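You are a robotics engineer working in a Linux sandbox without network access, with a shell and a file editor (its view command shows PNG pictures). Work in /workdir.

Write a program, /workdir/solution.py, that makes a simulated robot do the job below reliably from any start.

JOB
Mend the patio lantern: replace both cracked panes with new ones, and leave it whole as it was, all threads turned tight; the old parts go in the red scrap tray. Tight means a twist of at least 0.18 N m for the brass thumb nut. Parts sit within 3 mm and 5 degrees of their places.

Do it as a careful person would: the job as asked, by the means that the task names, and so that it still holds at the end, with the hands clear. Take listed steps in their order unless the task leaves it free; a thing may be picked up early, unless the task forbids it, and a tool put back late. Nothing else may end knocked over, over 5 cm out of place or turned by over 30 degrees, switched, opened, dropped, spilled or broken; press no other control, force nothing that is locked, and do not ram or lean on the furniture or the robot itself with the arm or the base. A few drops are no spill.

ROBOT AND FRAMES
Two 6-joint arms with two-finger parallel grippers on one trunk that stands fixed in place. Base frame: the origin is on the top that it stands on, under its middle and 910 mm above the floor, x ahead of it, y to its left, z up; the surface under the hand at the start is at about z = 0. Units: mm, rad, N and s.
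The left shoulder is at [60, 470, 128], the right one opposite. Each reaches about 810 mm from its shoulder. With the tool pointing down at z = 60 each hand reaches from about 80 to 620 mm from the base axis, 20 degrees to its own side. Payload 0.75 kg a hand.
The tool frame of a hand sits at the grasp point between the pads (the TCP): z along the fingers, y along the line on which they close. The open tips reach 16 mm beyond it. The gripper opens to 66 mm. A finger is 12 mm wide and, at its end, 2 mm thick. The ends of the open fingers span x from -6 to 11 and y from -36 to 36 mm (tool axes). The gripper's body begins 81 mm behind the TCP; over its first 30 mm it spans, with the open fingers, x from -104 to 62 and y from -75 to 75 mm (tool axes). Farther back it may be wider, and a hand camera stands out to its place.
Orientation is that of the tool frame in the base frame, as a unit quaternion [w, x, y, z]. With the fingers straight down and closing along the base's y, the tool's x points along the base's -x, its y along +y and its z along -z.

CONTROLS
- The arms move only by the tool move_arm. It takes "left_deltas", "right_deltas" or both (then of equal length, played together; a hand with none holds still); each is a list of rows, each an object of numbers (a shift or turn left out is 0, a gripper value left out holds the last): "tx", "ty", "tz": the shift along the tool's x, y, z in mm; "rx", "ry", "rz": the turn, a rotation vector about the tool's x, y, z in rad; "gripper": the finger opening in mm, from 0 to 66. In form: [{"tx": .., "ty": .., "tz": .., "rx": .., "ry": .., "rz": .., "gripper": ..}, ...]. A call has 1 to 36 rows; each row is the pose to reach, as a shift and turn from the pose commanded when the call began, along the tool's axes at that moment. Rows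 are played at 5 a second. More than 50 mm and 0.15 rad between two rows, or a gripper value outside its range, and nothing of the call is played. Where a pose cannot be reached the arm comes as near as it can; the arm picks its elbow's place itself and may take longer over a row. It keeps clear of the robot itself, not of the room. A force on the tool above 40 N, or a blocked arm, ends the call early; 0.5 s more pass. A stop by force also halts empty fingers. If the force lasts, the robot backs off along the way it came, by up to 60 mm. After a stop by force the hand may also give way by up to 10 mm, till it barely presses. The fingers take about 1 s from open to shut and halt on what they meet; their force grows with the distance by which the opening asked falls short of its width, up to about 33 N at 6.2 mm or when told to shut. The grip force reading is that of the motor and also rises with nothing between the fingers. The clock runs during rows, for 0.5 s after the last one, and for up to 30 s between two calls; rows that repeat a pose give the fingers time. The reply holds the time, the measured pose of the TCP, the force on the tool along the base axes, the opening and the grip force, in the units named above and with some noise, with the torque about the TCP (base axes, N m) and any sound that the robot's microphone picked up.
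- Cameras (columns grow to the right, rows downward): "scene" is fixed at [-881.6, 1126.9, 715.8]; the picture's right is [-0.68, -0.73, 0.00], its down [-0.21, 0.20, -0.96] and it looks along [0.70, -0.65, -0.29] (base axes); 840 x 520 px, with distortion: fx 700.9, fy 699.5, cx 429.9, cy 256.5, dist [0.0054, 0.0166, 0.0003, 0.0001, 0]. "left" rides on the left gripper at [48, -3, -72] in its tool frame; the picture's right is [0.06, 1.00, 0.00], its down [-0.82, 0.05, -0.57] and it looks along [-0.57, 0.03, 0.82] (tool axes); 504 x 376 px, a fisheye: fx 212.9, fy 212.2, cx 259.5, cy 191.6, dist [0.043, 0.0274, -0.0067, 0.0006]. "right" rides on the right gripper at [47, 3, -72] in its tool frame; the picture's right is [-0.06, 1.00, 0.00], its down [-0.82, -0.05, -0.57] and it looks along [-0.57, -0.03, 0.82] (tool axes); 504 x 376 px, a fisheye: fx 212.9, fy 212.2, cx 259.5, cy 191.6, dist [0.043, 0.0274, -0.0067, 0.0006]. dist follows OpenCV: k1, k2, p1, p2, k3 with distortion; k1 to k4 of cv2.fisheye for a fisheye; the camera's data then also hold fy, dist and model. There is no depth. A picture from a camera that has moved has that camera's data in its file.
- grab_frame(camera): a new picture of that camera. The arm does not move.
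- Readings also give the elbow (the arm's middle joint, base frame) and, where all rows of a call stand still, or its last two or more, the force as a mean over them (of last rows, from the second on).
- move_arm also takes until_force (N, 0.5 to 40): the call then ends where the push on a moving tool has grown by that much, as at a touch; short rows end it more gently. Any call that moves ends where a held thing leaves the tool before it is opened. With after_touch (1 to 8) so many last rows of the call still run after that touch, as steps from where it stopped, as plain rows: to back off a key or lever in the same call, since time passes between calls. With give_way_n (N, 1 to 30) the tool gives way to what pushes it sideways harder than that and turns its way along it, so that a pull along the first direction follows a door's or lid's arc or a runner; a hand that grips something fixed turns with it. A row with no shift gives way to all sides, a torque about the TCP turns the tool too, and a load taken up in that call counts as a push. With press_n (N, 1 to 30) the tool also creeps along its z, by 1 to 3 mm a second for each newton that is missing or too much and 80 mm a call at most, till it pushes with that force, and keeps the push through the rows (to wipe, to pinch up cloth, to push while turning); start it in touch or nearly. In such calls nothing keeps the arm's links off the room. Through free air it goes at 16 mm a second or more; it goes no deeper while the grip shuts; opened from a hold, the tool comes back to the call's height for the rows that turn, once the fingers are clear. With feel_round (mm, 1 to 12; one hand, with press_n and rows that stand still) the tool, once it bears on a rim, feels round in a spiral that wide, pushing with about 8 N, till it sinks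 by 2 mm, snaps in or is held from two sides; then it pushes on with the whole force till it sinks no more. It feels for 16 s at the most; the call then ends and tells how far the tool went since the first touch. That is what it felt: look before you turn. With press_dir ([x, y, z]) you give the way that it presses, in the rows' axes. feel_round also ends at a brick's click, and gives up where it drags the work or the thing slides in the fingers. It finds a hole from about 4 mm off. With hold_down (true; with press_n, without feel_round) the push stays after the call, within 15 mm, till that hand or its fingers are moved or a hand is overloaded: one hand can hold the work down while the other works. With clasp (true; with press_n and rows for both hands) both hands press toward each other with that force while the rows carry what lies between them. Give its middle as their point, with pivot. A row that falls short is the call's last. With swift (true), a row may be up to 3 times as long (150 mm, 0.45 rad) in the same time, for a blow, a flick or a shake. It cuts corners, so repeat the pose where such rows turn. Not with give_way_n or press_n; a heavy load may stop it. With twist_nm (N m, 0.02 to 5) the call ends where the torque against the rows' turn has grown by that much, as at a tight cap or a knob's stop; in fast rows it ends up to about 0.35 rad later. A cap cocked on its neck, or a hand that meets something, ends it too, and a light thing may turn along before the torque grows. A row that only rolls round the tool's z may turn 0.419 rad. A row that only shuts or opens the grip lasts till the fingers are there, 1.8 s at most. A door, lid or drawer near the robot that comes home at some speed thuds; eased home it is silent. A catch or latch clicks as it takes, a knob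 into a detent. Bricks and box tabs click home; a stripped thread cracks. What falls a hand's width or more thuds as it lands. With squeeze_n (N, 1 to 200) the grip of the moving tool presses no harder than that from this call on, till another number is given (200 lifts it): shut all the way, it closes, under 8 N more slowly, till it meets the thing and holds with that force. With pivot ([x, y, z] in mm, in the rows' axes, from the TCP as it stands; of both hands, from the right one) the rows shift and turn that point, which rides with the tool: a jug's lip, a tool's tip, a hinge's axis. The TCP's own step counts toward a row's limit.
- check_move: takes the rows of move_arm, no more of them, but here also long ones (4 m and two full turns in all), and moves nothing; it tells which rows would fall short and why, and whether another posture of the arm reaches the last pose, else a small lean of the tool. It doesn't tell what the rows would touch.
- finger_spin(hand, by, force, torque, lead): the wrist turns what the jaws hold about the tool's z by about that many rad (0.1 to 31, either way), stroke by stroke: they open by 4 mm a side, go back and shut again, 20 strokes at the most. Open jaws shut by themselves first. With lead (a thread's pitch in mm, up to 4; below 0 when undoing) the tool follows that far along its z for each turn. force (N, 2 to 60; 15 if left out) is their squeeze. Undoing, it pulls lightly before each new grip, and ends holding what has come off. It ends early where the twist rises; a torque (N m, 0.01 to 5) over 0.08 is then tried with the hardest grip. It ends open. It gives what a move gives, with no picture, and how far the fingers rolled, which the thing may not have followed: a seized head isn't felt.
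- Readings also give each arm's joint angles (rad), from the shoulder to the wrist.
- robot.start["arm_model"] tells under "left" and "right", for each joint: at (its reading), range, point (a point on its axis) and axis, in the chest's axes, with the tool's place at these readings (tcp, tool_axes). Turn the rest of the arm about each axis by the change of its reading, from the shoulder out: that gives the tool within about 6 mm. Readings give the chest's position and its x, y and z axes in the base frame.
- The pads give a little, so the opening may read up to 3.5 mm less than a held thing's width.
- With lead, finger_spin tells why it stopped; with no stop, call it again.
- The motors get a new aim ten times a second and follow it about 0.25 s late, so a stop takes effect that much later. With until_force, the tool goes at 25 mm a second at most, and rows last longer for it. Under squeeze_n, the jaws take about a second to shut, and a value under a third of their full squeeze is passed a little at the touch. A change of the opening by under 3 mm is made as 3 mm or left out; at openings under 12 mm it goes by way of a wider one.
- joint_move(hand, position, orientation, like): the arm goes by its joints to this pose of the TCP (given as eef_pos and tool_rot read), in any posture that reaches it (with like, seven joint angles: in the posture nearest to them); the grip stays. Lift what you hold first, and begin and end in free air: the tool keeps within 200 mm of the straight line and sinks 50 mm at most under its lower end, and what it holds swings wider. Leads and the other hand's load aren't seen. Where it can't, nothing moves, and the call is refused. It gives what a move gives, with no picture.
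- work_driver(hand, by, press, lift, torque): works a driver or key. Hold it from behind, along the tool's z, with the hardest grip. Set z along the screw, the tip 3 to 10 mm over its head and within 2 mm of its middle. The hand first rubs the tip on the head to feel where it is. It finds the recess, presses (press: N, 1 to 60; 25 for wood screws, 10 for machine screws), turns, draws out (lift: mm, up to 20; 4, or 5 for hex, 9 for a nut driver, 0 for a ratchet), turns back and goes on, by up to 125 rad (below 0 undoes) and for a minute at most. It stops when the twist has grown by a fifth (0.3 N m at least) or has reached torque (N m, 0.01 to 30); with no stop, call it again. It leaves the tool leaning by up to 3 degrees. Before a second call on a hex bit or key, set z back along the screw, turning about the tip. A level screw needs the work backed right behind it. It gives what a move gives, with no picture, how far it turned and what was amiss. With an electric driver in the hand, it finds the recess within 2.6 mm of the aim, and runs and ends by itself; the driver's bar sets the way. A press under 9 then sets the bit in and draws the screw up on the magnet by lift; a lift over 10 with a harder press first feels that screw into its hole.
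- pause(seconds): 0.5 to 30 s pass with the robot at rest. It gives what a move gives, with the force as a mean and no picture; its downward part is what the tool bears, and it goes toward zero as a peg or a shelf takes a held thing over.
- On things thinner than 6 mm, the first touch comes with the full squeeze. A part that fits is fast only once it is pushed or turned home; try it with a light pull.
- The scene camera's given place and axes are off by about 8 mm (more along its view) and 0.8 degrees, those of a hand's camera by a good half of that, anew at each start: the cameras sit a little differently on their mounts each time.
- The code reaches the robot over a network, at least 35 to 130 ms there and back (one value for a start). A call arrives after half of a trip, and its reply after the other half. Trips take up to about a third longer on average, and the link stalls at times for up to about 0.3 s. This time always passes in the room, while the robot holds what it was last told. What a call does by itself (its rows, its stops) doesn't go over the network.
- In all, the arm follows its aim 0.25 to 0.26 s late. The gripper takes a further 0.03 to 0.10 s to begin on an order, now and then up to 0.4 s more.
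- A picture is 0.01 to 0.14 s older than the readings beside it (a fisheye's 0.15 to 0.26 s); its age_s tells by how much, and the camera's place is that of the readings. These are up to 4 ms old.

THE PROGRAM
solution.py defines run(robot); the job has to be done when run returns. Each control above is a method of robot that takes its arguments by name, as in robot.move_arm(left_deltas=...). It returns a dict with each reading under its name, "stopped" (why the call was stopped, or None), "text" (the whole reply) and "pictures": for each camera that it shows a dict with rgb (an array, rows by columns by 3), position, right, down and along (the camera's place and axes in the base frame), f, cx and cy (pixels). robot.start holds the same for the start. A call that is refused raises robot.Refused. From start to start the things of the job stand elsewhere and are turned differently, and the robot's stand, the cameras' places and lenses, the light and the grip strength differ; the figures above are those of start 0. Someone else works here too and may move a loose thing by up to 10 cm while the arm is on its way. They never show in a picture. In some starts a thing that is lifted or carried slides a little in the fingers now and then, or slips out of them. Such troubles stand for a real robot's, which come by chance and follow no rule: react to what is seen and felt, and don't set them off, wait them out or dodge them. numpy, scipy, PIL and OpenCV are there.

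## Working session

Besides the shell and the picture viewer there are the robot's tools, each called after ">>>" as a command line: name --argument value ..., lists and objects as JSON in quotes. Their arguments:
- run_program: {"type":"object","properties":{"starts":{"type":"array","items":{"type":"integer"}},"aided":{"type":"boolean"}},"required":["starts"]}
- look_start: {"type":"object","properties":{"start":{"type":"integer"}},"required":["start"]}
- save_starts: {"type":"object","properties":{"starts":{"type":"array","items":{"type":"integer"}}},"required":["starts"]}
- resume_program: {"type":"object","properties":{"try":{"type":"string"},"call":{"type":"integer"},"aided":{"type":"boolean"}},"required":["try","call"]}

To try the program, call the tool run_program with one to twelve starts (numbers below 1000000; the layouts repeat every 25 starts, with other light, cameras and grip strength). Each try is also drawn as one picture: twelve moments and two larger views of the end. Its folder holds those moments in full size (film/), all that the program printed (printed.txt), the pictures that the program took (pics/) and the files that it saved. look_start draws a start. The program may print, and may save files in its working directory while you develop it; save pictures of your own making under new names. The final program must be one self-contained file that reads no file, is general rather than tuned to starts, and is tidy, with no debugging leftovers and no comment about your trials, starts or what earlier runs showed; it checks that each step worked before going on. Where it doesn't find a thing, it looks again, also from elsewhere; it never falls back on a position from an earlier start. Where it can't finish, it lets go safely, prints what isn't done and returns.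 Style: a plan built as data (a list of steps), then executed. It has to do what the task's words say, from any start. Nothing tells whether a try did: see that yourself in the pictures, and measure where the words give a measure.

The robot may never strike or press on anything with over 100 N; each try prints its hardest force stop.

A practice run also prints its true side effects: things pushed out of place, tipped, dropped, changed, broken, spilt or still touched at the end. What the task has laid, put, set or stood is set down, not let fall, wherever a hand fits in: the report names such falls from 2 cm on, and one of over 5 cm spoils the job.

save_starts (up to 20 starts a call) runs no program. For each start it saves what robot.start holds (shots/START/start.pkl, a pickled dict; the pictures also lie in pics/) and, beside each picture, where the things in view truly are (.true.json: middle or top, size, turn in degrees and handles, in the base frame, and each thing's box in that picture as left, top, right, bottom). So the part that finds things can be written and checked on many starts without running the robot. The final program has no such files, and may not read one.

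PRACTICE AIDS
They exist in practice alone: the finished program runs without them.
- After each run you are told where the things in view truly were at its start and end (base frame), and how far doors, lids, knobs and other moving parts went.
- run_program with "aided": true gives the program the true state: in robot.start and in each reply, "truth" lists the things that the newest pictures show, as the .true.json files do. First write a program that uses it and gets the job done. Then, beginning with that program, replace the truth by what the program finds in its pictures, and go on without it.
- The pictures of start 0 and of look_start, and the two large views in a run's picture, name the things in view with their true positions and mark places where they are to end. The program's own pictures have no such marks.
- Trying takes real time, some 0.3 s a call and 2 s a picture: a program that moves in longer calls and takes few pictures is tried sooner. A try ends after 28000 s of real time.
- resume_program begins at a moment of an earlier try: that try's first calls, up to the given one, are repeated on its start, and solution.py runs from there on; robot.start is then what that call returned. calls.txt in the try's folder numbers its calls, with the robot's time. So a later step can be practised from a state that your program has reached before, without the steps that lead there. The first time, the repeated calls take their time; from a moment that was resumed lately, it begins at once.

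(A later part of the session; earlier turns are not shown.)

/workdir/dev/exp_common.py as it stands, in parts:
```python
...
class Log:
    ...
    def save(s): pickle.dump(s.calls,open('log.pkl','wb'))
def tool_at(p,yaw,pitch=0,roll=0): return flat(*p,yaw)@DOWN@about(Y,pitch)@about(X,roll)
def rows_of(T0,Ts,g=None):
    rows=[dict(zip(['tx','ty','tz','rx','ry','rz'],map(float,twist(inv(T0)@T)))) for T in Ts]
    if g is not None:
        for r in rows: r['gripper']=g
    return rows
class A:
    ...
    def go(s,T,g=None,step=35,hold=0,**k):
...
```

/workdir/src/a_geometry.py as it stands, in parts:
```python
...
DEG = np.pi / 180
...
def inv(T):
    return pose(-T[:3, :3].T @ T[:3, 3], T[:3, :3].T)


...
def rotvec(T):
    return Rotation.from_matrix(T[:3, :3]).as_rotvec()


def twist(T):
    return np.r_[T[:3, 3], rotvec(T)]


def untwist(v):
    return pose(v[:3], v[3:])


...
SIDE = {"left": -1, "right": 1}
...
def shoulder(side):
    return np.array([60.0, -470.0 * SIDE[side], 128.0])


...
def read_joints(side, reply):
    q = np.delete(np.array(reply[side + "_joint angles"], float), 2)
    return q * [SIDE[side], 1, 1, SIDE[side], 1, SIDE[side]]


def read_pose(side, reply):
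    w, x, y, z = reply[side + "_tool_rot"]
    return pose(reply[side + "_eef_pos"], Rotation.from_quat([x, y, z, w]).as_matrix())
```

>>> run_program --starts '[1,10,13]' --aided true

```text
start 1: the program ran to its end; ended at 289 s after 225 calls; force stops 0; side effects: none; picture: runs/004_start1/film.png
truly, at the start (base frame, mm): patio lantern middle [159.0, -4.0, 85.0], turned 84.0 degrees; lantern pane middle [227.0, -209.0, 65.0], turned 88.0 degrees; lantern pane middle [174.0, -207.0, 65.0], turned 88.0 degrees; lantern pane middle [110.0, 1.0, 85.0], turned 84.0 degrees; lantern pane middle [154.0, -53.0, 85.0], turned 174.0 degrees; lantern frame middle [159.0, -4.0, 148.0], turned 84.0 degrees; lantern roof middle [159.0, -4.0, 189.0], turned 84.0 degrees; brass thumb nut middle [206.0, -61.0, 165.0], turned 84.0 degrees; brass thumb nut middle [112.0, 54.0, 165.0], turned 84.0 degrees; cracked pane middle [209.0, -9.0, 85.0], turned 84.0 degrees; cracked pane middle [164.0, 46.0, 85.0], turned 174.0 degrees; scrap tray top [235.0, 238.0, 4.0], turned 100.0 degrees; pane block middle [201.0, -208.0, 17.0], turned 88.0 degrees; red scrap tray middle [235.0, 238.0, 15.0], turned 100.0 degrees
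truly, at the end (base frame, mm): patio lantern middle [159.0, -4.0, 85.0], turned 84.0 degrees; lantern pane middle [227.0, -209.0, 65.0], turned 88.0 degrees; lantern pane middle [174.0, -207.0, 65.0], turned 88.0 degrees; lantern pane middle [110.0, 1.0, 85.0], turned 84.0 degrees; lantern pane middle [154.0, -53.0, 85.0], turned 174.0 degrees; lantern frame middle [159.0, -4.0, 148.0], turned 84.0 degrees; lantern roof middle [159.0, -4.0, 189.0], turned 84.0 degrees; brass thumb nut middle [206.0, -61.0, 165.0], turned 84.0 degrees; brass thumb nut middle [112.0, 54.0, 165.0], turned 84.0 degrees; cracked pane middle [209.0, -9.0, 85.0], turned 84.0 degrees; cracked pane middle [164.0, 46.0, 85.0], turned 174.0 degrees; scrap tray top [235.0, 238.0, 4.0], turned 100.0 degrees; red scrap tray middle [235.0, 238.0, 15.0], turned 100.0 degrees; pane block middle [201.0, -208.0, 17.0], turned 88.0 degrees; leaflet middle [-183.0, -132.0, 133.0], turned 87.0 degrees
5.3] [-206.197 -393.311  453.885  145.      -2.167  347.265] [-0.4, -0.3, -2.1]
2 1 [ -47.3 -120.    -5.2] [-206.197 -394.171  458.421  145.      -5.842  347.265] [-2.6, -2.4, -3.2]
2 2 [ -47.6 -120.3   -3.9] [-206.197 -395.047  458.981  145.      -6.527  347.265] [-2.2, -2.7, -3.8]
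2 3 [ -47.4 -119.9   -1.9] [-206.197 -395.939  456.566  145.      -6.22   346.265] [-2.5, -2.2, -4.4]
2 4 [ -47.8 -120.4   -1.6] [-206.197 -396.847  459.176  145.      -6.922  347.265] [-3.0, -2.4, -3.5]
2 5 [ -47.5 -120.1   -0.1] [-206.197 -395.77   458.811  145.      -6.633  347.265] [-3.3, -1.9, -4.3]
2 6 [ -47.6 -120.6    0.8] [-206.197 -396.71   460.471  145.      -7.353  347.265] [-2.0, -1.8, -4.4]
2 7 [ -47.4 -121.1    1.8] [-207.197 -397.667  463.157  145.      -7.083  347.265] [-2.4, -1.5, -4.5]
2 8 [ -47.  -120.4    3.6] [-207.197 -398.64   460.87   145.      -9.822  346.265] [-2.4, -2.5, -4.4]
2 7 [ -47.  -120.3    3.8] [-207.197 -397.667  456.157  145.      -6.083  346.265] [-1.1, -1.4, -1.7]
2 6 [ -46.9 -120.3    3.8] [-207.197 -396.71   449.471  145.      -2.353  346.265] [-0.5, -1.0, -0.6]
2 5 [ -46.9 -120.2    3.8] [-207.197 -395.77   444.811  145.       1.367  346.265] [-1.1, -0.9, -0.7]
2 4 [ -46.6 -119.9    3.6] [-207.197 -394.847  442.176  145.       2.078  347.265] [1.1, 0.9, 1.1]
2 3 [ -46.2 -119.3    1.8] [-207.197 -393.939  442.566  145.      -1.22   346.265] [1.5, 1.9, 3.3]
2 2 [ -46.2 -119.5    0.6] [-207.197 -393.047  442.981  145.       0.473  347.265] [0.6, 1.9, 2.7]
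2 1 [ -46.1 -119.5   -0.2] [-207.197 -392.171  440.421  145.       2.158  347.265] [2.0, 1.5, 3.5]
2 0 [ -45.9 -119.    -1.5] [-206.197 -391.311  440.885  145.      -1.167  347.265] [3.0, 0.9, 3.6]
2 -1 [ -46.4 -119.1   -3.7] [-206.197 -390.466  443.373  145.      -0.499  347.265] [2.3, 1.1, 2.6]
2 -2 [ -46.1 -118.6   -4.8] [-206.197 -389.637  442.884  145.      -0.84   347.265] [1.5, 1.1, 2.7]
2 -3 [ -46.4 -118.6   -6. ] [-204.197 -388.823  441.419  145.      -0.189  347.265] [2.6, 0.9, 3.4]
2 -4 [ -46.6 -118.6   -6.3] [-204.197 -388.024  438.977  145.       3.454  347.265] [2.7, 1.0, 3.4]
2 -3 [ -46.6 -118.7   -6.4] [-204.197 -388.823  443.419  145.      -0.189  347.265] [2.2, 1.3, 3.1]
2 -2 [ -46.7 -118.7   -6.5] [-204.197 -389.637  449.884  145.      -3.84   347.265] [0.8, 1.0, 0.9]
2 -1 [ -47.  -119.    -6.4] [-204.197 -390.466  454.373  145.      -5.499  347.265] [0.6, 0.6, -0.3]
2 0 [ -47.3 -119.5   -6.3] [-204.197 -391.311  456.885  145.      -8.167  347.265] [-1.1, -0.6, -2.8]

start 10: the program ran to its end; ended at 270 s after 223 calls; force stops 0; side effects: none; picture: runs/004_start10/film.png
truly, at the start (base frame, mm): patio lantern middle [173.0, 4.0, 85.0], turned 102.0 degrees; lantern pane middle [240.0, -213.0, 65.0], turned 110.0 degrees; lantern pane middle [190.0, -232.0, 65.0], turned 110.0 degrees; lantern pane middle [124.0, -7.0, 85.0], turned 102.0 degrees; lantern pane middle [183.0, -45.0, 85.0], turned -168.0 degrees; lantern frame middle [173.0, 4.0, 148.0], turned 102.0 degrees; lantern roof middle [173.0, 4.0, 189.0], turned 102.0 degrees; brass thumb nut middle [235.0, -37.0, 165.0], turned 102.0 degrees; brass thumb nut middle [110.0, 44.0, 165.0], turned 102.0 degrees; cracked pane middle [222.0, 14.0, 85.0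], turned 102.0 degrees; cracked pane middle [162.0, 53.0, 85.0], turned -168.0 degrees; scrap tray top [241.0, 268.0, 4.0], turned 61.0 degrees; pane block middle [215.0, -222.0, 17.0], turned 110.0 degrees; red scrap tray middle [241.0, 268.0, 15.0], turned 61.0 degrees
truly, at the end (base frame, mm): patio lantern middle [173.0, 4.0, 85.0], turned 102.0 degrees; lantern pane middle [240.0, -213.0, 65.0], turned 110.0 degrees; lantern pane middle [190.0, -232.0, 65.0], turned 110.0 degrees; lantern pane middle [124.0, -7.0, 85.0], turned 102.0 degrees; lantern pane middle [183.0, -45.0, 85.0], turned -168.0 degrees; lantern frame middle [173.0, 4.0, 148.0], turned 102.0 degrees; lantern roof middle [173.0, 4.0, 189.0], turned 102.0 degrees; brass thumb nut middle [235.0, -37.0, 165.0], turned 102.0 degrees; brass thumb nut middle [110.0, 44.0, 165.0], turned 102.0 degrees; cracked pane middle [222.0, 14.0, 85.0], turned 102.0 degrees; cracked pane middle [162.0, 53.0, 85.0], turned -168.0 degrees; scrap tray top [241.0, 268.0, 4.0], turned 61.0 degrees; pane block middle [215.0, -222.0, 17.0], turned 110.0 degrees; red scrap tray middle [241.0, 268.0, 15.0], turned 61.0 degrees; leaflet middle [-208.0, -64.0, 133.0], turned 96.0 degrees
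3  -39.6] [ 308.803 -447.311  659.885   -0.    -603.167 2778.571] [-0.9, 0.7, 1.0]
2 1 [-119.5   -4.4  -39.6] [ 308.803 -448.171  664.421   -0.    -606.842 2778.571] [0.0, 1.5, 0.5]
2 2 [-119.6   -4.8  -39.8] [ 308.803 -449.047  668.981   -0.    -608.527 2776.571] [0.0, 0.3, -0.5]
2 3 [-119.8   -5.5  -39.5] [ 308.803 -449.939  673.566   -0.    -608.22  2776.571] [-0.1, 0.0, -1.1]
2 4 [-119.8   -6.   -40. ] [ 306.803 -450.847  678.176    2.    -608.922 2776.571] [-0.1, 0.3, -1.5]
2 5 [-119.9   -6.5  -40. ] [ 306.803 -453.77   680.811    2.    -608.633 2776.571] [-0.9, -0.9, -2.9]
2 6 [-120.    -7.1  -39.8] [ 306.803 -454.71   685.471    2.    -609.353 2776.571] [-0.3, -0.6, -3.0]
2 7 [-120.1   -7.5  -39.4] [ 306.803 -455.667  688.157    2.    -610.083 2776.571] [-0.6, -1.0, -3.2]
2 8 [-120.    -7.7  -39.2] [ 306.803 -456.64   692.87     2.    -611.822 2776.571] [-0.3, -0.3, -3.2]
2 7 [-120.    -7.6  -38.9] [ 306.803 -455.667  686.157    2.    -608.083 2776.571] [-0.7, -0.5, -2.0]
2 6 [-120.1   -7.5  -38.5] [ 306.803 -454.71   681.471    2.    -604.353 2776.571] [-0.5, 0.0, -1.3]
2 5 [-120.1   -7.4  -38.4] [ 306.803 -453.77   676.811    2.    -600.633 2776.571] [0.2, 0.5, -1.0]
2 4 [-120.    -7.   -38.1] [ 306.803 -452.847  672.176    2.    -598.922 2776.571] [-0.1, 0.9, 0.6]
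2 3 [-119.7   -6.1  -37.9] [ 306.803 -451.939  667.566    2.    -600.22  2776.571] [1.5, 1.7, 1.6]
2 2 [-119.6   -5.6  -37.7] [ 306.803 -451.047  662.981    2.    -599.527 2776.571] [0.1, 1.5, 1.8]
2 1 [-119.5   -5.6  -37.8] [ 306.803 -450.171  658.421    2.    -595.842 2776.571] [0.1, 1.0, 1.9]
2 0 [-119.3   -4.4  -37.7] [ 306.803 -449.311  655.885    2.    -599.167 2776.571] [0.0, 1.5, 3.4]
2 -1 [-119.3   -4.5  -38.1] [ 306.803 -448.466  651.373    2.    -597.499 2776.571] [0.7, 2.3, 2.9]
2 -2 [-119.3   -4.5  -39.2] [ 306.803 -447.637  650.884    2.    -598.84  2776.571] [-0.1, 0.9, 2.9]
2 -3 [-119.1   -4.   -39.2] [ 306.803 -446.823  647.419    2.    -599.189 2776.571] [0.3, 1.1, 3.2]
2 -4 [-119.2   -3.9  -40.1] [ 306.803 -446.024  646.977    2.    -596.546 2774.571] [0.0, 1.1, 3.2]
2 -3 [-119.1   -4.   -40.4] [ 306.803 -446.823  651.419    2.    -602.189 2774.571] [0.4, 1.0, 1.3]
2 -2 [-119.1   -4.1  -40.5] [ 306.803 -447.637  655.884    2.    -605.84  2774.571] [-1.0, -0.4, -0.1]
2 -1 [-119.2   -4.2  -40.6] [ 306.803 -448.466  660.373    2.    -607.499 2774.571] [-0.1, -0.8, -0.5]
2 0 [-118.9   -4.7  -40.7] [ 306.803 -449.311  664.885    2.    -608.167 2774.571] [-0.1, -0.3, -0.8]

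start 13: the program ran to its end; ended at 275 s after 224 calls; force stops 0; side effects: none; picture: runs/004_start13/film.png
truly, at the start (base frame, mm): patio lantern middle [192.0, -18.0, 85.0], turned 59.0 degrees; lantern pane middle [316.0, -205.0, 65.0], turned 118.0 degrees; lantern pane middle [269.0, -230.0, 65.0], turned 118.0 degrees; lantern pane middle [150.0, 8.0, 85.0], turned 59.0 degrees; lantern pane middle [167.0, -61.0, 85.0], turned 149.0 degrees; lantern frame middle [192.0, -18.0, 148.0], turned 59.0 degrees; lantern roof middle [192.0, -18.0, 189.0], turned 59.0 degrees; brass thumb nut middle [211.0, -90.0, 165.0], turned 59.0 degrees; brass thumb nut middle [174.0, 54.0, 165.0], turned 59.0 degrees; cracked pane middle [235.0, -44.0, 85.0], turned 59.0 degrees; cracked pane middle [218.0, 25.0, 85.0], turned 149.0 degrees; scrap tray top [303.0, 216.0, 4.0], turned 91.0 degrees; pane block middle [293.0, -218.0, 17.0], turned 118.0 degrees; red scrap tray middle [303.0, 216.0, 15.0], turned 91.0 degrees
truly, at the end (base frame, mm): patio lantern middle [192.0, -18.0, 85.0], turned 59.0 degrees; lantern pane middle [316.0, -205.0, 65.0], turned 118.0 degrees; lantern pane middle [269.0, -230.0, 65.0], turned 118.0 degrees; lantern pane middle [150.0, 8.0, 85.0], turned 59.0 degrees; lantern pane middle [167.0, -61.0, 85.0], turned 149.0 degrees; lantern frame middle [192.0, -18.0, 148.0], turned 59.0 degrees; lantern roof middle [192.0, -18.0, 189.0], turned 59.0 degrees; brass thumb nut middle [211.0, -90.0, 165.0], turned 59.0 degrees; brass thumb nut middle [174.0, 54.0, 165.0], turned 59.0 degrees; cracked pane middle [235.0, -44.0, 85.0], turned 59.0 degrees; cracked pane middle [218.0, 25.0, 85.0], turned 149.0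 degrees; scrap tray top [303.0, 216.0, 4.0], turned 91.0 degrees; red scrap tray middle [303.0, 216.0, 15.0], turned 91.0 degrees; pane block middle [293.0, -218.0, 17.0], turned 118.0 degrees
5.707] [2.2, 6.1, 4.8]
1 -2 [-41.6 -15.4  21. ] [ 74.625 -21.137 -41.071  14.    170.615 424.287] [1.4, 2.4, 0.9]
1 -1 [-41.6 -15.4  21.1] [ 73.211 -24.219 -37.104  14.    169.73  422.873] [0.1, 2.0, -0.2]
1 0 [-41.6 -15.4  21.3] [ 71.803 -27.311 -35.115  14.    168.833 421.465] [-0.9, -2.8, -3.0]
2 1 [-41.2 -14.7  25.4] [ 71.803 -28.171 -44.579  14.    170.158 421.465] [-2.3, -2.9, -4.4]
2 2 [-41.2 -14.7  25.5] [ 71.803 -29.047 -40.019  14.    166.473 421.465] [-0.9, -0.8, -2.1]
2 3 [-41.4 -15.2  26.1] [ 71.803 -29.939 -37.434  14.    165.78  421.465] [-1.9, -2.5, -4.4]
2 4 [-41.4 -15.2  28.8] [ 71.803 -30.847 -42.824  14.    168.078 421.465] [-3.1, -4.2, -4.7]
2 5 [-41.4 -15.3  31.2] [ 71.803 -31.77  -47.189  14.    169.367 421.465] [-2.2, -3.8, -5.2]
2 6 [-41.4 -15.4  31.5] [ 71.803 -32.71  -44.529  14.    165.647 421.465] [-3.0, -3.5, -5.1]
2 7 [-41.5 -15.8  33. ] [ 71.803 -33.667 -44.843  14.    166.917 421.465] [-1.7, -4.1, -4.9]
2 8 [-41.5 -15.9  33.4] [ 71.803 -34.64  -42.13   14.    165.178 421.465] [-1.7, -2.9, -4.5]
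2 7 [-41.5 -16.   33.7] [ 71.803 -33.667 -47.843  14.    170.917 421.465] [-0.8, -1.9, -1.8]
2 6 [-41.5 -16.   33.7] [ 71.803 -32.71  -52.529  14.    174.647 421.465] [-0.3, 0.6, 0.0]
2 5 [-41.3 -15.6  33.6] [ 71.803 -31.77  -57.189  14.    176.367 421.465] [0.5, 1.6, 2.6]
2 4 [-41.1 -15.3  32.1] [ 71.803 -30.847 -54.824  14.    175.078 421.465] [1.5, 2.5, 3.5]
2 3 [-41.  -15.3  29.1] [ 71.803 -29.939 -49.434  14.    171.78  419.465] [2.1, 2.9, 3.7]
2 2 [-41.  -15.1  27.4] [ 71.803 -29.047 -49.019  14.    171.473 419.465] [1.1, 3.8, 4.1]
2 1 [-40.8 -14.6  26.8] [ 69.803 -28.171 -49.579  14.    173.158 419.465] [1.5, 2.9, 3.6]
2 0 [-40.9 -15.1  25.4] [ 69.803 -27.311 -49.115  14.    173.833 419.465] [1.9, 3.2, 3.6]
2 -1 [-40.8 -14.5  23.5] [ 69.803 -26.466 -46.627  14.    172.501 419.465] [1.3, 4.3, 3.3]
2 -2 [-40.8 -14.5  23.4] [ 69.803 -25.637 -51.116  14.    176.16  419.465] [2.8, 3.9, 3.7]
2 -3 [-40.6 -14.3  22.5] [ 69.803 -24.823 -52.581  14.    173.811 419.465] [2.6, 3.8, 3.9]
2 -4 [-40.4 -14.2  21.6] [ 69.803 -24.024 -53.023  14.    176.454 419.465] [1.7, 3.3, 2.8]
2 -3 [-40.5 -14.2  21.5] [ 69.803 -24.823 -48.581  14.    172.811 419.465] [2.1, 4.1, 3.4]
2 -2 [-40.5 -14.3  21.5] [ 69.803 -25.637 -44.116  14.    169.16  419.465] [1.5, 0.6, 0.1]
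2 -1 [-40.5 -14.4  21.6] [ 69.803 -26.466 -39.627  14.    165.501 419.465] [-0.7, -0.8, -2.8]
2 0 [-40.7 -14.7  22.4] [ 69.803 -28.311 -37.115  14.    164.833 419.465] [-1.8, -2.5, -4.2]
```

```bash
cd /workdir; cat > dev/lib.py <<'E'
import pickle,sys
exec(open('/workdir/src/a_geometry.py').read())
np.set_printoptions(precision=2,suppress=True,linewidth=170)
def load(run): return pickle.load(open(f'/workdir/runs/{run}/log.pkl','rb'))
E
python3 - <<'E'
exec(open('dev/lib.py').read())
for run in ('004_start13',):
  C=load(run)
  for i,(n,k,r) in enumerate(C[:135]):
    if n=='move_arm':
        side='left' if 'left_deltas' in k else 'right'
        extra=[l for l in r['text'].split('\n') if not any(l.startswith(p) for p in ('t:','left','right','chest'))]
        if 'cmd_'+side in r:
            T=read_pose(side,r); e=twist(inv(r['cmd_'+side])@T)
            print(i,side,len(k[side+'_deltas']),T[:3,3]-r['cmd_'+side][:3,3],e[3:]/DEG,read_joints(side,r),extra)
        else: print(i,side,'part',extra)
E
```

```text
1 left 11 [ 4.1  2.4 -5.3] [ 0.69  0.8  -0.11] [ 0.02 -0.33  1.59 -0.01  1.89  0.02] []
2 right 10 [ 3.5  1.7 -2.5] [-0.57  0.8  -0.23] [-0.   -0.33  1.58  0.01  1.9  -0.  ] []
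3 left 8 [-4.1  1.2  1.3] [ 1.    0.31 -0.06] [-0.24  0.35  1.5   0.    1.65  0.06] []
4 left 4 [-2.7  1.   0.5] [ 1.    0.31 -0.06] [-0.24  0.35  1.5   0.    1.65  0.06] []
7 left 4 [-2.4  0.3  0.8] [0.97 0.18 0.03] [-0.24  0.35  1.49  0.01  1.65  0.06] []
10 left 4 [-1.3  0.   0.6] [0.82 0.08 0.12] [-0.24  0.35  1.49  0.01  1.65  0.06] []
13 left 4 [-1.  -0.2  0.6] [ 0.91 -0.05  0.14] [-0.24  0.35  1.49  0.01  1.65  0.06] []
16 left 4 [-0.8 -0.2  0.8] [ 0.91 -0.05  0.14] [-0.24  0.35  1.49  0.01  1.65  0.06] []
19 left 4 [-0.6 -0.2  0.6] [ 0.91 -0.05  0.14] [-0.24  0.35  1.49  0.01  1.65  0.06] []
22 left 8 [-0.4  2.6 -9.8] [0.8  1.26 0.11] [ 0.02 -0.34  1.62 -0.01  1.88  0.02] []
23 left part []
24 left 3 [-1.71  4.38  2.57] [-0.53 -0.25 -0.54] [-1.23  0.28  0.97 -0.11  1.61 -0.03] []
27 left 18 [0.73 1.8  4.18] [-0.72  0.31 -3.4 ] [-1.34  0.35  0.92 -0.02  1.71  1.81] []
30 left 16 [-0.45  4.22  3.11] [-1.09 -0.55 -2.5 ] [-1.17  0.37  0.78 -0.21  1.77  0.48] []
33 left 14 [2.64 5.65 7.52] [ 0.37 -0.38 -2.9 ] [-1.25  0.44  0.77 -0.02  1.75 -0.83] []
36 left 2 [ 3.07 -0.66 -8.52] [-1.21  0.97 -3.59] [-1.28  0.3   1.07  0.02  1.5  -0.68] []
39 left 11 [  3.11  -1.13 -12.56] [-0.32  1.5  -3.63] [-1.3   0.26  1.08 -0.03  1.51  0.46] []
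42 left 14 [0.39 5.57 2.38] [-0.19 -1.   -2.86] [-1.14  0.45  0.74 -0.25  1.77  0.01] []
45 left 18 [  2.28  -0.65 -10.1 ] [-0.82 -0.02 -2.99] [-1.14  0.35  0.89 -0.17  1.74 -1.76] []
48 left part []
49 left 4 [1.81 3.08 5.27] [-0.58  0.14 -3.64] [-1.32  0.36  0.81 -0.02  1.74  0.81] []
52 left 11 [ 0.5  -4.14 -9.31] [ 0.95  0.02 -3.75] [-1.28  0.35  0.87 -0.09  1.75  1.92] []
55 left 19 [ 1.49 15.84 15.22] [ 1.19 -2.21 21.04] [-1.34  0.49  0.7   0.02  1.81  0.82] []
58 left 3 [ 6.51  3.27 15.38] [ 3.79  1.12 20.88] [-1.2   0.64  0.27 -0.2   2.08  0.56] []
61 left 9 [15.64  4.04  2.01] [ 5.77 -1.25 19.95] [-1.2   0.45  0.68 -0.2   1.86  1.25] []
64 left part []
65 left 3 [17.66  6.    1.04] [ 2.81  3.43 20.84] [-1.31  0.37  0.73  0.07  1.82 -0.87] []
68 left 12 [21.02  2.39  3.64] [ 4.15  4.14 19.91] [-1.21  0.3   0.84 -0.1   1.73 -0.21] []
71 left part []
72 left 5 [49.1  29.47 30.95] [ -1.05 -14.13 -57.27] [-1.34  0.26  1.    0.06  1.65  0.8 ] []
75 left part []
76 left 20 [  80.8 -291.8  -29.5] [13.52 -1.52 34.27] [-0.64  0.22  1.07 -0.21  1.75 -0.09] []
77 right 8 [-1.7  1.9  1.7] [-0.88  0.09  0.21] [ 0.25  0.35  1.49 -0.    1.65 -0.05] []
78 right 4 [-1.   2.4  0.8] [-0.86  0.09  0.1 ] [ 0.25  0.35  1.49 -0.    1.65 -0.05] []
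81 right 4 [-0.5  2.9  0.9] [-0.82 -0.03 -0.01] [ 0.25  0.36  1.49 -0.    1.65 -0.05] []
84 right 4 [ 0.   3.  -0.5] [-0.68  0.12 -0.23] [ 0.25  0.36  1.48 -0.01  1.65 -0.05] []
87 right 4 [ 0.2  3.1 -0.5] [-0.68  0.12 -0.23] [ 0.25  0.36  1.48 -0.    1.65 -0.05] []
90 right 4 [ 0.3  3.1 -0.7] [-0.68  0.12 -0.23] [ 0.25  0.36  1.48 -0.    1.65 -0.05] []
93 right 4 [ 0.4  3.2 -0.9] [-0.68  0.12 -0.23] [ 0.25  0.36  1.48 -0.    1.65 -0.05] []
96 right 8 [ 3.9 -1.5 -7.2] [-0.8   1.15 -0.11] [-0.02 -0.32  1.6   0.01  1.89 -0.02] []
97 right part []
98 right 10 [ 1.88 -1.88  1.33] [0.37 0.23 0.51] [ 1.17  0.41  0.78  0.21  1.86 -0.85] []
101 right 11 [ 0.27  1.33 -3.43] [-0.69  0.06  0.45] [ 1.15  0.41  0.73  0.25  1.96 -1.96] []
104 right part []
105 right 5 [ 2.26  4.02 -8.58] [ 0.28  1.37 -0.23] [1.17 0.16 1.12 0.15 1.6  0.03] []
108 right part []
109 right 8 [-0.11 -2.39  2.68] [-0.34  0.51 -3.25] [ 1.34  0.35  0.76 -0.12  1.95  2.11] []
112 right part []
113 right 3 [ -0.75   4.47 -10.14] [-0.18  1.63 -2.69] [1.27 0.26 1.09 0.01 1.58 0.21] []
116 right 17 [-1.02 -1.5   3.14] [ 0.21 -0.06 -2.55] [ 1.33  0.38  0.78 -0.01  1.87 -1.13] []
119 right part []
120 right 4 [ 0.89  5.47 -8.39] [ 0.33  1.42 -3.37] [ 1.29  0.1   1.17 -0.03  1.57  0.76] []
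123 right 13 [-1.59 -0.92  1.75] [-0.33  0.05 -2.54] [ 1.29  0.28  0.94  0.01  1.72 -0.13] []
126 right 1 [-1.09  0.54  2.  ] [ 0.01 -0.02 -3.43] [ 1.26  0.46  0.55  0.04  2.   -0.06] []
129 right 16 [24.02 -2.98 16.46] [-4.23 -3.99 34.45] [ 1.34  0.44  0.71 -0.04  1.91 -0.55] []
132 right 4 [19.03  8.23 11.8 ] [-8.48  3.61 11.36] [ 1.34  0.43  0.72 -0.04  1.9  -0.55] []
```

```bash
cd /workdir; python3 - <<'E'
exec(open('dev/lib.py').read())
C=load('004_start13')
for i in (27,55,71,72):
    n,k,r=C[i]
    print(i,[l for l in r['text'].split('\n') if not l.startswith(('right_','chest'))], r['stopped'], C[i-1][2].get('t'), C[i-2][2].get('t'),[x for x in r.keys() if not x.startswith(('left_','right_'))])
    R=np.array([[row[x] for x in ('tx','ty','tz','rx','ry','rz')] for row in k['left_deltas']]); print(R[[0,1,-2,-1]])
    Ts=[untwist(v) for v in R]; print([round(np.linalg.norm(rotvec(inv(a)@b)),3) for a,b in zip(Ts,Ts[1:])])
E
```

```text
27 ['t: 37.4', 'left_eef_pos: [166.4, 3.4, 279.5]', 'left_tool_rot: [0.081, 0.997, -0.005, 0.009]', 'left_contact_force: [-1.4, 6.9, -3.6]', 'left_torque: [-0.17, 0.0, 0.05]', 'left_opening: 66.1', 'left_gripper_force: 0.1', 'left_joint angles: [1.339, 0.353, 0.0, 0.92, 0.019, 1.707, -1.81]', 'left_elbow: [97.0, 314.8, 388.8]', "left hand out of reach, approached as far as the arm can: row 18 (row 18: the arm would meet the robot's body; short by 1.0 mm and 0.052 rad)", "left joints allow a turn about the tool's z of: [1.222, -4.712]"] None None 33.1 ['stopped', 'text', 't', 'left hand out of reach, approached as far as the arm can', "left joints allow a turn about the tool's z of", 'chest position', 'chest axes', 'truth', 'pictures', 'cmd_left']
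[[  0.9   -1.82   1.48  -0.     0.01   0.11]
 [  1.79  -3.65   2.97  -0.01   0.02   0.22]
 [ 15.23 -31.02  25.23   0.07   0.16   1.88]
 [ 16.12 -32.85  26.71   0.08   0.17   1.98]]
[np.float64(0.111), np.float64(0.111), np.float64(0.111), np.float64(0.111), np.float64(0.111), np.float64(0.111), np.float64(0.111), np.float64(0.111), np.float64(0.111), np.float64(0.111), np.float64(0.111), np.float64(0.111), np.float64(0.111), np.float64(0.111), np.float64(0.111), np.float64(0.111), np.float64(0.111)]
55 ['t: 79.1', 'left_eef_pos: [178.9, -16.7, 279.1]', 'left_tool_rot: [0.072, 0.878, 0.474, -0.01]', 'left_contact_force: [-2.6, 9.8, -6.3]', 'left_torque: [-0.16, -0.02, -0.04]', 'left_opening: 66.1', 'left_gripper_force: 0.0', 'left_joint angles: [1.339, 0.49, 0.0, 0.696, -0.019, 1.81, -0.819]', 'left_elbow: [104.9, 281.0, 363.8]', "left hand out of reach, approached as far as the arm can: row 15 (row 15: the arm would meet the robot's body; short by 4.0 mm and 0.105 rad)", "left joints allow a turn about the tool's z of: [2.094, -3.84]"] None None 75.5 ['stopped', 'text', 't', 'left hand out of reach, approached as far as the arm can', "left joints allow a turn about the tool's z of", 'chest position', 'chest axes', 'truth', 'pictures', 'cmd_left']
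[[ 0.41  1.99  2.59  0.01  0.01 -0.08]
 [ 0.82  3.98  5.18  0.01  0.01 -0.16]
 [ 7.41 35.78 46.58  0.01  0.16 -1.42]
 [ 7.82 37.76 49.17  0.    0.17 -1.5 ]]
[np.float64(0.079), np.float64(0.079), np.float64(0.079), np.float64(0.079), np.float64(0.079), np.float64(0.079), np.float64(0.079), np.float64(0.079), np.float64(0.079), np.float64(0.079), np.float64(0.079), np.float64(0.079), np.float64(0.08), np.float64(0.08), np.float64(0.08), np.float64(0.08), np.float64(0.08), np.float64(0.08)]
71 ['t: 100.6', 'left_eef_pos: [179.1, 20.1, 303.1]', 'left_tool_rot: [0.121, 0.868, 0.482, -0.003]', 'left_contact_force: [1.4, -3.0, 0.3]', 'left_torque: [-0.16, 0.03, 0.0]', 'left_opening: 66.1', 'left_gripper_force: 0.0', 'left_joint angles: [1.337, 0.257, 0.0, 0.997, -0.061, 1.653, -0.801]', 'left_elbow: [91.1, 340.0, 403.1]', "left hand out of reach, approached as far as the arm can: row 12 (row 12: the arm would meet the robot's body; short by 3.0 mm and 0.07 rad)", "left joints allow a turn about the tool's z of: [2.094, -3.84]"] None None 97.5 ['stopped', 'text', 't', 'left hand out of reach, approached as far as the arm can', "left joints allow a turn about the tool's z of", 'chest position', 'chest axes', 'truth', 'pictures']
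[[  1.71  -2.     2.02  -0.01   0.     0.1 ]
 [  3.41  -4.     4.03  -0.02   0.     0.2 ]
 [ 32.44 -38.03  38.31  -0.16   0.19   1.88]
 [ 34.15 -40.03  40.32  -0.17   0.21   1.98]]
[np.float64(0.1), np.float64(0.1), np.float64(0.1), np.float64(0.1), np.float64(0.1), np.float64(0.1), np.float64(0.1), np.float64(0.1), np.float64(0.1), np.float64(0.1), np.float64(0.1), np.float64(0.1), np.float64(0.1), np.float64(0.1), np.float64(0.1), np.float64(0.1), np.float64(0.1), np.float64(0.1), np.float64(0.1)]
72 ['t: 101.3', 'left_eef_pos: [179.1, 20.3, 303.3]', 'left_tool_rot: [0.121, 0.868, 0.482, -0.003]', 'left_contact_force: [1.0, -2.5, -0.2]', 'left_torque: [-0.18, -0.02, 0.0]', 'left_opening: 66.1', 'left_gripper_force: 0.1', 'left_joint angles: [1.337, 0.257, 0.0, 0.997, -0.061, 1.653, -0.801]', 'left_elbow: [91.1, 340.0, 403.1]', "left hand out of reach, approached as far as the arm can: row 1 (row 1: the arm would meet the robot's body; short by 3.0 mm and 0.105 rad)", "left joints allow a turn about the tool's z of: [2.094, -3.84]"] None 100.6 None ['stopped', 'text', 't', 'left hand out of reach, approached as far as the arm can', "left joints allow a turn about the tool's z of", 'chest position', 'chest axes', 'truth', 'pictures', 'cmd_left']
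[[ -2.9   -0.62   1.48   0.     0.01   0.1 ]
 [ -5.8   -1.25   2.95   0.     0.02   0.2 ]
 [-11.6   -2.5    5.91   0.01   0.04   0.4 ]
 [-14.5   -3.12   7.39   0.02   0.06   0.49]]
[np.float64(0.1), np.float64(0.1), np.float64(0.1), np.float64(0.1)]
```

```bash
cd /workdir; cat > dev/exp2.py <<'E'
def run(robot):
    robot=Log(robot); out=open('out.txt','w')
    side='left'
    a=A(robot,side); b=A(robot,'right'); b.go(tool_at((300,-470,326),0))
    az=-1.3
    for z in (165,260):
      for yaw in (0,1.5,-1.5,2.8):
        for y in (200,150,100,50,0,-40):
            T0=tool_at((260,y,z),az+yaw); Tm=tool_at((260,y,z),az+yaw/2)
            rows=rows_of(a.cmd,[Tm,T0]+[tool_at((x,y,z),az+yaw) for x in range(200,-21,-10)])
            r=robot.check_move(left_deltas=rows)
            print(z,yaw,y,r['text'],file=out)
    robot.save()
E
cat src/a_geometry.py dev/exp_common.py dev/exp2.py > solution.py
```

```text
(no output)
```

>>> run_program --starts '[1]' --aided true

```text
start 1: the program ran to its end; ended at 10 s after 49 calls; force stops 0; side effects: none; picture: runs/005_start1/film.png
truly, at the start (base frame, mm): patio lantern middle [159.0, -4.0, 85.0], turned 84.0 degrees; lantern pane middle [227.0, -209.0, 65.0], turned 88.0 degrees; lantern pane middle [174.0, -207.0, 65.0], turned 88.0 degrees; lantern pane middle [110.0, 1.0, 85.0], turned 84.0 degrees; lantern pane middle [154.0, -53.0, 85.0], turned 174.0 degrees; lantern frame middle [159.0, -4.0, 148.0], turned 84.0 degrees; lantern roof middle [159.0, -4.0, 189.0], turned 84.0 degrees; brass thumb nut middle [206.0, -61.0, 165.0], turned 84.0 degrees; brass thumb nut middle [112.0, 54.0, 165.0], turned 84.0 degrees; cracked pane middle [209.0, -9.0, 85.0], turned 84.0 degrees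; cracked pane middle [164.0, 46.0, 85.0], turned 174.0 degrees; scrap tray top [235.0, 238.0, 4.0], turned 100.0 degrees; pane block middle [201.0, -208.0, 17.0], turned 88.0 degrees; red scrap tray middle [235.0, 238.0, 15.0], turned 100.0 degrees
truly, at the end (base frame, mm): patio lantern middle [159.0, -4.0, 85.0], turned 84.0 degrees; lantern pane middle [227.0, -209.0, 65.0], turned 88.0 degrees; lantern pane middle [174.0, -207.0, 65.0], turned 88.0 degrees; lantern pane middle [110.0, 1.0, 85.0], turned 84.0 degrees; lantern pane middle [154.0, -53.0, 85.0], turned 174.0 degrees; lantern frame middle [159.0, -4.0, 148.0], turned 84.0 degrees; lantern roof middle [159.0, -4.0, 189.0], turned 84.0 degrees; brass thumb nut middle [206.0, -61.0, 165.0], turned 84.0 degrees; brass thumb nut middle [112.0, 54.0, 165.0], turned 84.0 degrees; cracked pane middle [209.0, -9.0, 85.0], turned 84.0 degrees; cracked pane middle [164.0, 46.0, 85.0], turned 174.0 degrees; scrap tray top [235.0, 238.0, 4.0], turned 100.0 degrees; red scrap tray middle [235.0, 238.0, 15.0], turned 100.0 degrees; pane block middle [201.0, -208.0, 17.0], turned 88.0 degrees
```

```bash
cd /workdir; head -c 2500 runs/005_start1/out.txt; python3 - <<'E'
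exec(open('dev/lib.py').read())
C=load('005_start1'); print(C[3][2])
E
```

```text
165 0 200 left hand would fall short: row 11, 12, 13, 14, 15, 16, 17, 18, 19, 20, 21, 22, 23, 24, 25 (row 11: the arm would meet the robot's body; short by 5.0 mm and 0.0 rad; no clear posture reaches the last pose from here)
165 0 150 left hand would fall short: row 10, 11, 12, 13, 14, 15, 16, 17, 18, 19, 20, 21, 22, 23, 24, 25 (row 10: the arm would meet the robot's body; short by 6.0 mm and 0.0 rad; no clear posture reaches the last pose from here)
165 0 100 left hand would fall short: row 9, 10, 11, 12, 13, 14, 15, 16, 17, 18, 19, 20, 21, 22, 23, 24, 25 (row 9: the arm would meet the robot's body; short by 8.0 mm and 0.0 rad; no clear posture reaches the last pose from here)
165 0 50 left hand would fall short: row 8, 9, 10, 11, 12, 13, 14, 15, 16, 17, 18, 19, 20, 21, 22, 23, 24, 25 (row 8: the arm would meet the robot's body; short by 11.0 mm and 0.0 rad; no clear posture reaches the last pose from here)
165 0 0 left hand would fall short: row 7, 8, 9, 10, 11, 12, 13, 14, 15, 16, 17, 18, 19, 20, 21, 22, 23, 24, 25 (row 7: the arm would meet the robot's body; short by 11.0 mm and 0.0 rad; no clear posture reaches the last pose from here)
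165 0 -40 left hand would fall short: row 6, 7, 8, 9, 10, 11, 12, 13, 14, 15, 16, 17, 18, 19, 20, 21, 22, 23, 24, 25 (row 6: the arm would meet the robot's body; short by 12.0 mm and 0.0 rad; no clear posture reaches the last pose from here)
165 1.5 200 left hand would fall short: row 11, 12, 13, 14, 15, 16, 17, 18, 19, 20, 21, 22, 23, 24, 25 (row 11: the arm would meet the robot's body; short by 5.0 mm and 0.0 rad; no clear posture reaches the last pose from here)
165 1.5 150 left hand would fall short: row 10, 11, 12, 13, 14, 15, 16, 17, 18, 19, 20, 21, 22, 23, 24, 25 (row 10: the arm would meet the robot's body; short by 7.0 mm and 0.0 rad; no clear posture reaches the last pose from here)
165 1.5 100 left hand would fall short: row 9, 10, 11, 12, 13, 14, 15, 16, 17, 18, 19, 20, 21, 22, 23, 24, 25 (row 9: the arm would meet the robot's body; short by 9.0 mm and 0.0 rad; no clear posture reaches the last pose from here)
165 1.5 50 left hand would fall short: row 8, 9, 10, 11, 12, 13, 14, 15, 16, 17, 18, 19, 20, 21, 22, 23, 24, 25 (row 8: the arm would meet the robot's body; short by 10.0 mm and 0.0 rad; no clear posture reaches the last pose from here)
165 1.5 0 left hand would fall short: row 7, 8, 9, 10, 11, 12, 13, 14, 15, 16, 17, 18, 19, 20, 21, 22, 23, 24, 25 (row 7: the arm would meet the robot's body; short by{'stopped': None, 'text': "left hand would fall short: row 10, 11, 12, 13, 14, 15, 16, 17, 18, 19, 20, 21, 22, 23, 24, 25 (row 10: the arm would meet the robot's body; short by 6.0 mm and 0.0 rad; no clear posture reaches the last pose from here)", 'left hand would fall short': "row 10, 11, 12, 13, 14, 15, 16, 17, 18, 19, 20, 21, 22, 23, 24, 25 (row 10: the arm would meet the robot's body; short by 6.0 mm and 0.0 rad; no clear posture reaches the last pose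 from here)", 'truth': [{'name': 'patio lantern', 'centre': [159.0, -4.0, 85.0], 'size': [140.0, 140.0, 170.0], 'yaw': 84.0, 'tilt': 0, 'foot_top_z': [0.0, 170.0]}, {'name': 'lantern pane', 'centre': [227.0, -209.0, 65.0], 'size': [93.0, 3.0, 113.0], 'yaw': 88.0, 'tilt': 2, 'foot_top_z': [8.0, 121.0]}, {'name': 'lantern pane', 'centre': [174.0, -207.0, 65.0], 'size': [93.0, 3.0, 113.0], 'yaw': 88.0, 'tilt': 2, 'foot_top_z': [8.0, 121.0]}, {'name': 'lantern pane', 'centre': [110.0, 1.0, 85.0], 'size': [93.0, 3.0, 113.0], 'yaw': 84.0, 'tilt': 0, 'foot_top_z': [28.0, 141.0]}, {'name': 'lantern pane', 'centre': [154.0, -53.0, 85.0], 'size': [93.0, 3.0, 113.0], 'yaw': 174.0, 'tilt': 0, 'foot_top_z': [28.0, 141.0]}, {'name': 'lantern frame', 'centre': [159.0, -4.0, 148.0], 'size': [128.0, 128.0, 10.0], 'yaw': 84.0, 'tilt': 0, 'foot_top_z': [143.0, 153.0]}, {'name': 'lantern roof', 'centre': [159.0, -4.0, 189.0], 'size': [148.0, 148.0, 72.0], 'yaw': 84.0, 'tilt': 0, 'foot_top_z': [153.0, 225.0]}, {'name': 'brass thumb nut', 'centre': [206.0, -61.0, 165.0], 'size': [26.0, 26.0, 17.0], 'yaw': 84.0, 'tilt': 0, 'foot_top_z': [157.0, 174.0]}, {'name': 'brass thumb nut', 'centre': [112.0, 54.0, 165.0], 'size': [26.0, 26.0, 17.0], 'yaw': 84.0, 'tilt': 0, 'foot_top_z': [157.0, 174.0]}, {'name': 'cracked pane', 'centre': [209.0, -9.0, 85.0], 'size': [93.0, 3.0, 113.0], 'yaw': 84.0, 'tilt': 0, 'foot_top_z': [28.0, 141.0]}, {'name': 'cracked pane', 'centre': [164.0, 46.0, 85.0], 'size': [93.0, 3.0, 113.0], 'yaw': 174.0, 'tilt': 0, 'foot_top_z': [28.0, 141.0]}, {'name': 'scrap tray', 'top': [235.0, 238.0, 4.0], 'size': [234.0, 164.0], 'yaw': 100.0}, {'name': 'red scrap tray', 'centre': [235.0, 238.0, 15.0], 'size': [240.0, 170.0, 30.0], 'yaw': 100.0, 'tilt': 0, 'foot_top_z': [0.0, 30.0]},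 {'name': 'pane block', 'centre': [201.0, -208.0, 17.0], 'size': [120.0, 110.0, 34.0], 'yaw': 88.0, 'tilt': 0, 'foot_top_z': [0.0, 34.0]}], 'pictures': {}}
```

```bash
cd /workdir; python3 - <<'E'
import re,numpy as np
for l in open('runs/005_start1/out.txt'):
    m=re.search(r'\(row (\d+): (.*?); short by ([\d.]+) mm and ([\d.]+)',l); z,yaw,y=l.split()[:3]
    if m:
        x=200-10*(int(m[1])-3)+float(m[3]); print(z,yaw,y,'x limit',x,'q1',round(np.arctan2(470-float(y),x-60),3),m[2][:30],m[4],end=' | ' if y!='-40' else '\n')
    else: print(z,yaw,y,l[10:60])
E
```

```text
165 0 200 x limit 125.0 q1 1.335 the arm would meet the robot's 0.0 | 165 0 150 x limit 136.0 q1 1.338 the arm would meet the robot's 0.0 | 165 0 100 x limit 148.0 q1 1.337 the arm would meet the robot's 0.0 | 165 0 50 x limit 161.0 q1 1.335 the arm would meet the robot's 0.0 | 165 0 0 x limit 171.0 q1 1.339 the arm would meet the robot's 0.0 | 165 0 -40 x limit 182.0 q1 1.336 the arm would meet the robot's 0.0
165 1.5 200 x limit 125.0 q1 1.335 the arm would meet the robot's 0.0 | 165 1.5 150 x limit 137.0 q1 1.335 the arm would meet the robot's 0.0 | 165 1.5 100 x limit 149.0 q1 1.335 the arm would meet the robot's 0.0 | 165 1.5 50 x limit 160.0 q1 1.337 the arm would meet the robot's 0.0 | 165 1.5 0 x limit 172.0 q1 1.337 the arm would meet the robot's 0.0 | 165 1.5 -40 x limit 182.0 q1 1.336 the arm would meet the robot's 0.0
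165 -1.5 200 x limit 124.0 q1 1.338 the arm would meet the robot's 0.0 | 165 -1.5 150 x limit 136.0 q1 1.338 the arm would meet the robot's 0.0 | 165 -1.5 100 x limit 148.0 q1 1.337 the arm would meet the robot's 0.0 | 165 -1.5 50 x limit 160.0 q1 1.337 the arm would meet the robot's 0.0 | 165 -1.5 0 x limit 172.0 q1 1.337 the arm would meet the robot's 0.0 | 165 -1.5 -40 x limit 180.0 q1 1.34 the arm would meet the robot's 0.0
165 2.8 200 x limit 125.0 q1 1.335 the arm would meet the robot's 0.0 | 165 2.8 150 x limit 136.0 q1 1.338 the arm would meet the robot's 0.0 | 165 2.8 100 x limit 149.0 q1 1.335 the arm would meet the robot's 0.0 | 165 2.8 50 x limit 160.0 q1 1.337 the arm would meet the robot's 0.0 | 165 2.8 0 x limit 172.0 q1 1.337 the arm would meet the robot's 0.0 | 165 2.8 -40 x limit 182.0 q1 1.336 the arm would meet the robot's 0.0
260 0 200 x limit 125.0 q1 1.335 the arm would meet the robot's 0.0 | 260 0 150 x limit 137.0 q1 1.335 the arm would meet the robot's 0.0 | 260 0 100 x limit 149.0 q1 1.335 the arm would meet the robot's 0.0 | 260 0 50 x limit 162.0 q1 1.333 the arm would meet the robot's 0.0 | 260 0 0 x limit 224.0 q1 1.235 the arm is stretched 0.035 | 260 0 -40 x limit 279.0 q1 1.165 the arm is stretched 0.454
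260 1.5 200 x limit 125.0 q1 1.335 the arm would meet the robot's 0.0 | 260 1.5 150 x limit 137.0 q1 1.335 the arm would meet the robot's 0.0 | 260 1.5 100 x limit 149.0 q1 1.335 the arm would meet the robot's 0.0 | 260 1.5 50 x limit 161.0 q1 1.335 the arm would meet the robot's 0.0 | 260 1.5 0 x limit 226.0 q1 1.231 joint 5 at its end (1 is at th 0.017 | 260 1.5 -40 x limit 279.0 q1 1.165 joint 5 at its end (1 is at th 0.192
260 -1.5 200 x limit 125.0 q1 1.335 the arm would meet the robot's 0.0 | 260 -1.5 150 x limit 137.0 q1 1.335 the arm would meet the robot's 0.0 | 260 -1.5 100 x limit 149.0 q1 1.335 the arm would meet the robot's 0.0 | 260 -1.5 50 x limit 160.0 q1 1.337 the arm would meet the robot's 0.0 | 260 -1.5 0 x limit 225.0 q1 1.233 the arm is stretched 0.052 | 260 -1.5 -40 x limit 279.0 q1 1.165 the arm is stretched 0.733
260 2.8 200 x limit 125.0 q1 1.335 the arm would meet the robot's 0.0 | 260 2.8 150 x limit 137.0 q1 1.335 the arm would meet the robot's 0.0 | 260 2.8 100 x limit 148.0 q1 1.337 the arm would meet the robot's 0.0 | 260 2.8 50 x limit 161.0 q1 1.335 the arm would meet the robot's 0.0 | 260 2.8 0 x limit 226.0 q1 1.231 joint 5 at its end (1 is at th 0.0 | 260 2.8 -40 x limit 279.0 q1 1.165 joint 5 at its end (1 is at th 0.035
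```

```bash
cd /workdir; cat > dev/exp2.py <<'E'
def run(robot):
    robot=Log(robot); out=open('out.txt','w')
    for side in SIDE:
      a=A(robot,side); sh=shoulder(side); sg=SIDE[side]
      for rad,z in ((300,200),):
        for q1 in (1.3,1.36,1.45,1.57,1.7,1.85,2.0,2.4,-1.3,-1.5,-2):
            az=q1*sg
            T=lambda az:tool_at((sh[0]+rad*np.cos(az),sh[1]+rad*np.sin(az),z),az)
            r=robot.check_move(**{side+'_deltas':rows_of(a.cmd,[T(az/3),T(2*az/3),T(az)])})
            print(side,rad,z,q1,r['text'],file=out)
    a=A(robot,'left'); sh=shoulder('left'); 
    for q1 in (1.3,1.57,1.8,2.0):
        az=-q1; T=tool_at((sh[0]+300*np.cos(az),sh[1]+300*np.sin(az),330),az)
        x,y,z,w=Rotation.from_matrix(T[:3,:3]).as_quat()
        try:
            r=robot.joint_move(hand='left',position=list(map(float,T[:3,3])),orientation=[float(v) for v in (w,x,y,z)]); print(q1,r['left_joint angles'],r['left_eef_pos'],r['stopped'],file=out)
        except robot.Refused as e: print(q1,'refused',e,file=out)
    robot.save()
E
cat src/a_geometry.py dev/exp_common.py dev/exp2.py > solution.py
```

```text
(no output)
```

>>> run_program --starts '[18,7]'

```text
start 18: the program ran to its end; ended at 4 s after 26 calls; force stops 0; side effects: none; picture: runs/006_start18/film.png
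truly, at the start (base frame, mm): patio lantern middle [75.0, 234.0, 85.0], turned -138.0 degrees; lantern pane middle [223.0, 462.0, 64.0], turned -88.0 degrees; lantern pane middle [281.0, 465.0, 65.0], turned -88.0 degrees; lantern pane middle [109.0, 197.0, 85.0], turned -138.0 degrees; lantern pane middle [113.0, 268.0, 85.0], turned -48.0 degrees; lantern frame middle [75.0, 234.0, 148.0], turned -138.0 degrees; lantern roof middle [75.0, 234.0, 189.0], turned -138.0 degrees; brass thumb nut middle [79.0, 309.0, 165.0], turned -138.0 degrees; brass thumb nut middle [72.0, 160.0, 165.0], turned -138.0 degrees; cracked pane middle [42.0, 272.0, 85.0], turned -138.0 degrees; scrap tray top [204.0, -67.0, 4.0], turned -92.0 degrees; pane block middle [253.0, 464.0, 17.0], turned -88.0 degrees
truly, at the end (base frame, mm): patio lantern middle [75.0, 234.0, 85.0], turned -138.0 degrees; lantern pane middle [223.0, 462.0, 64.0], turned -88.0 degrees; lantern pane middle [281.0, 465.0, 65.0], turned -88.0 degrees; lantern pane middle [109.0, 197.0, 85.0], turned -138.0 degrees; lantern pane middle [113.0, 268.0, 85.0], turned -48.0 degrees; lantern frame middle [75.0, 234.0, 148.0], turned -138.0 degrees; lantern roof middle [75.0, 234.0, 189.0], turned -138.0 degrees; brass thumb nut middle [79.0, 309.0, 165.0], turned -138.0 degrees; brass thumb nut middle [72.0, 160.0, 165.0], turned -138.0 degrees; cracked pane middle [42.0, 272.0, 85.0], turned -138.0 degrees; scrap tray top [204.0, -67.0, 4.0], turned -92.0 degrees; red scrap tray middle [204.0, -67.0, 15.0], turned -92.0 degrees; pane block middle [253.0, 464.0, 17.0], turned -88.0 degrees

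start 7: the program ran to its end; ended at 5 s after 26 calls; force stops 0; side effects: none; picture: runs/006_start7/film.png
truly, at the start (base frame, mm): patio lantern middle [76.0, 163.0, 85.0], turned -59.0 degrees; lantern pane middle [231.0, 350.0, 65.0], turned -71.0 degrees; lantern pane middle [282.0, 367.0, 65.0], turned -71.0 degrees; lantern pane middle [118.0, 189.0, 85.0], turned -59.0 degrees; lantern pane middle [49.0, 206.0, 85.0], turned 31.0 degrees; lantern frame middle [76.0, 163.0, 148.0], turned -59.0 degrees; lantern roof middle [76.0, 163.0, 189.0], turned -59.0 degrees; brass thumb nut middle [3.0, 180.0, 165.0], turned -59.0 degrees; brass thumb nut middle [148.0, 146.0, 165.0], turned -59.0 degrees; cracked pane middle [102.0, 120.0, 85.0], turned 31.0 degrees; scrap tray top [223.0, -149.0, 4.0], turned -90.0 degrees; pane block middle [257.0, 359.0, 17.0], turned -71.0 degrees
truly, at the end (base frame, mm): patio lantern middle [76.0, 163.0, 85.0], turned -59.0 degrees; lantern pane middle [231.0, 350.0, 65.0], turned -71.0 degrees; lantern pane middle [282.0, 367.0, 65.0], turned -71.0 degrees; lantern pane middle [118.0, 189.0, 85.0], turned -59.0 degrees; lantern pane middle [49.0, 206.0, 85.0], turned 31.0 degrees; lantern frame middle [76.0, 163.0, 148.0], turned -59.0 degrees; lantern roof middle [76.0, 163.0, 189.0], turned -59.0 degrees; brass thumb nut middle [3.0, 180.0, 165.0], turned -59.0 degrees; brass thumb nut middle [148.0, 146.0, 165.0], turned -59.0 degrees; cracked pane middle [102.0, 120.0, 85.0], turned 31.0 degrees; scrap tray top [223.0, -149.0, 4.0], turned -90.0 degrees; pane block middle [257.0, 359.0, 17.0], turned -71.0 degrees
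```

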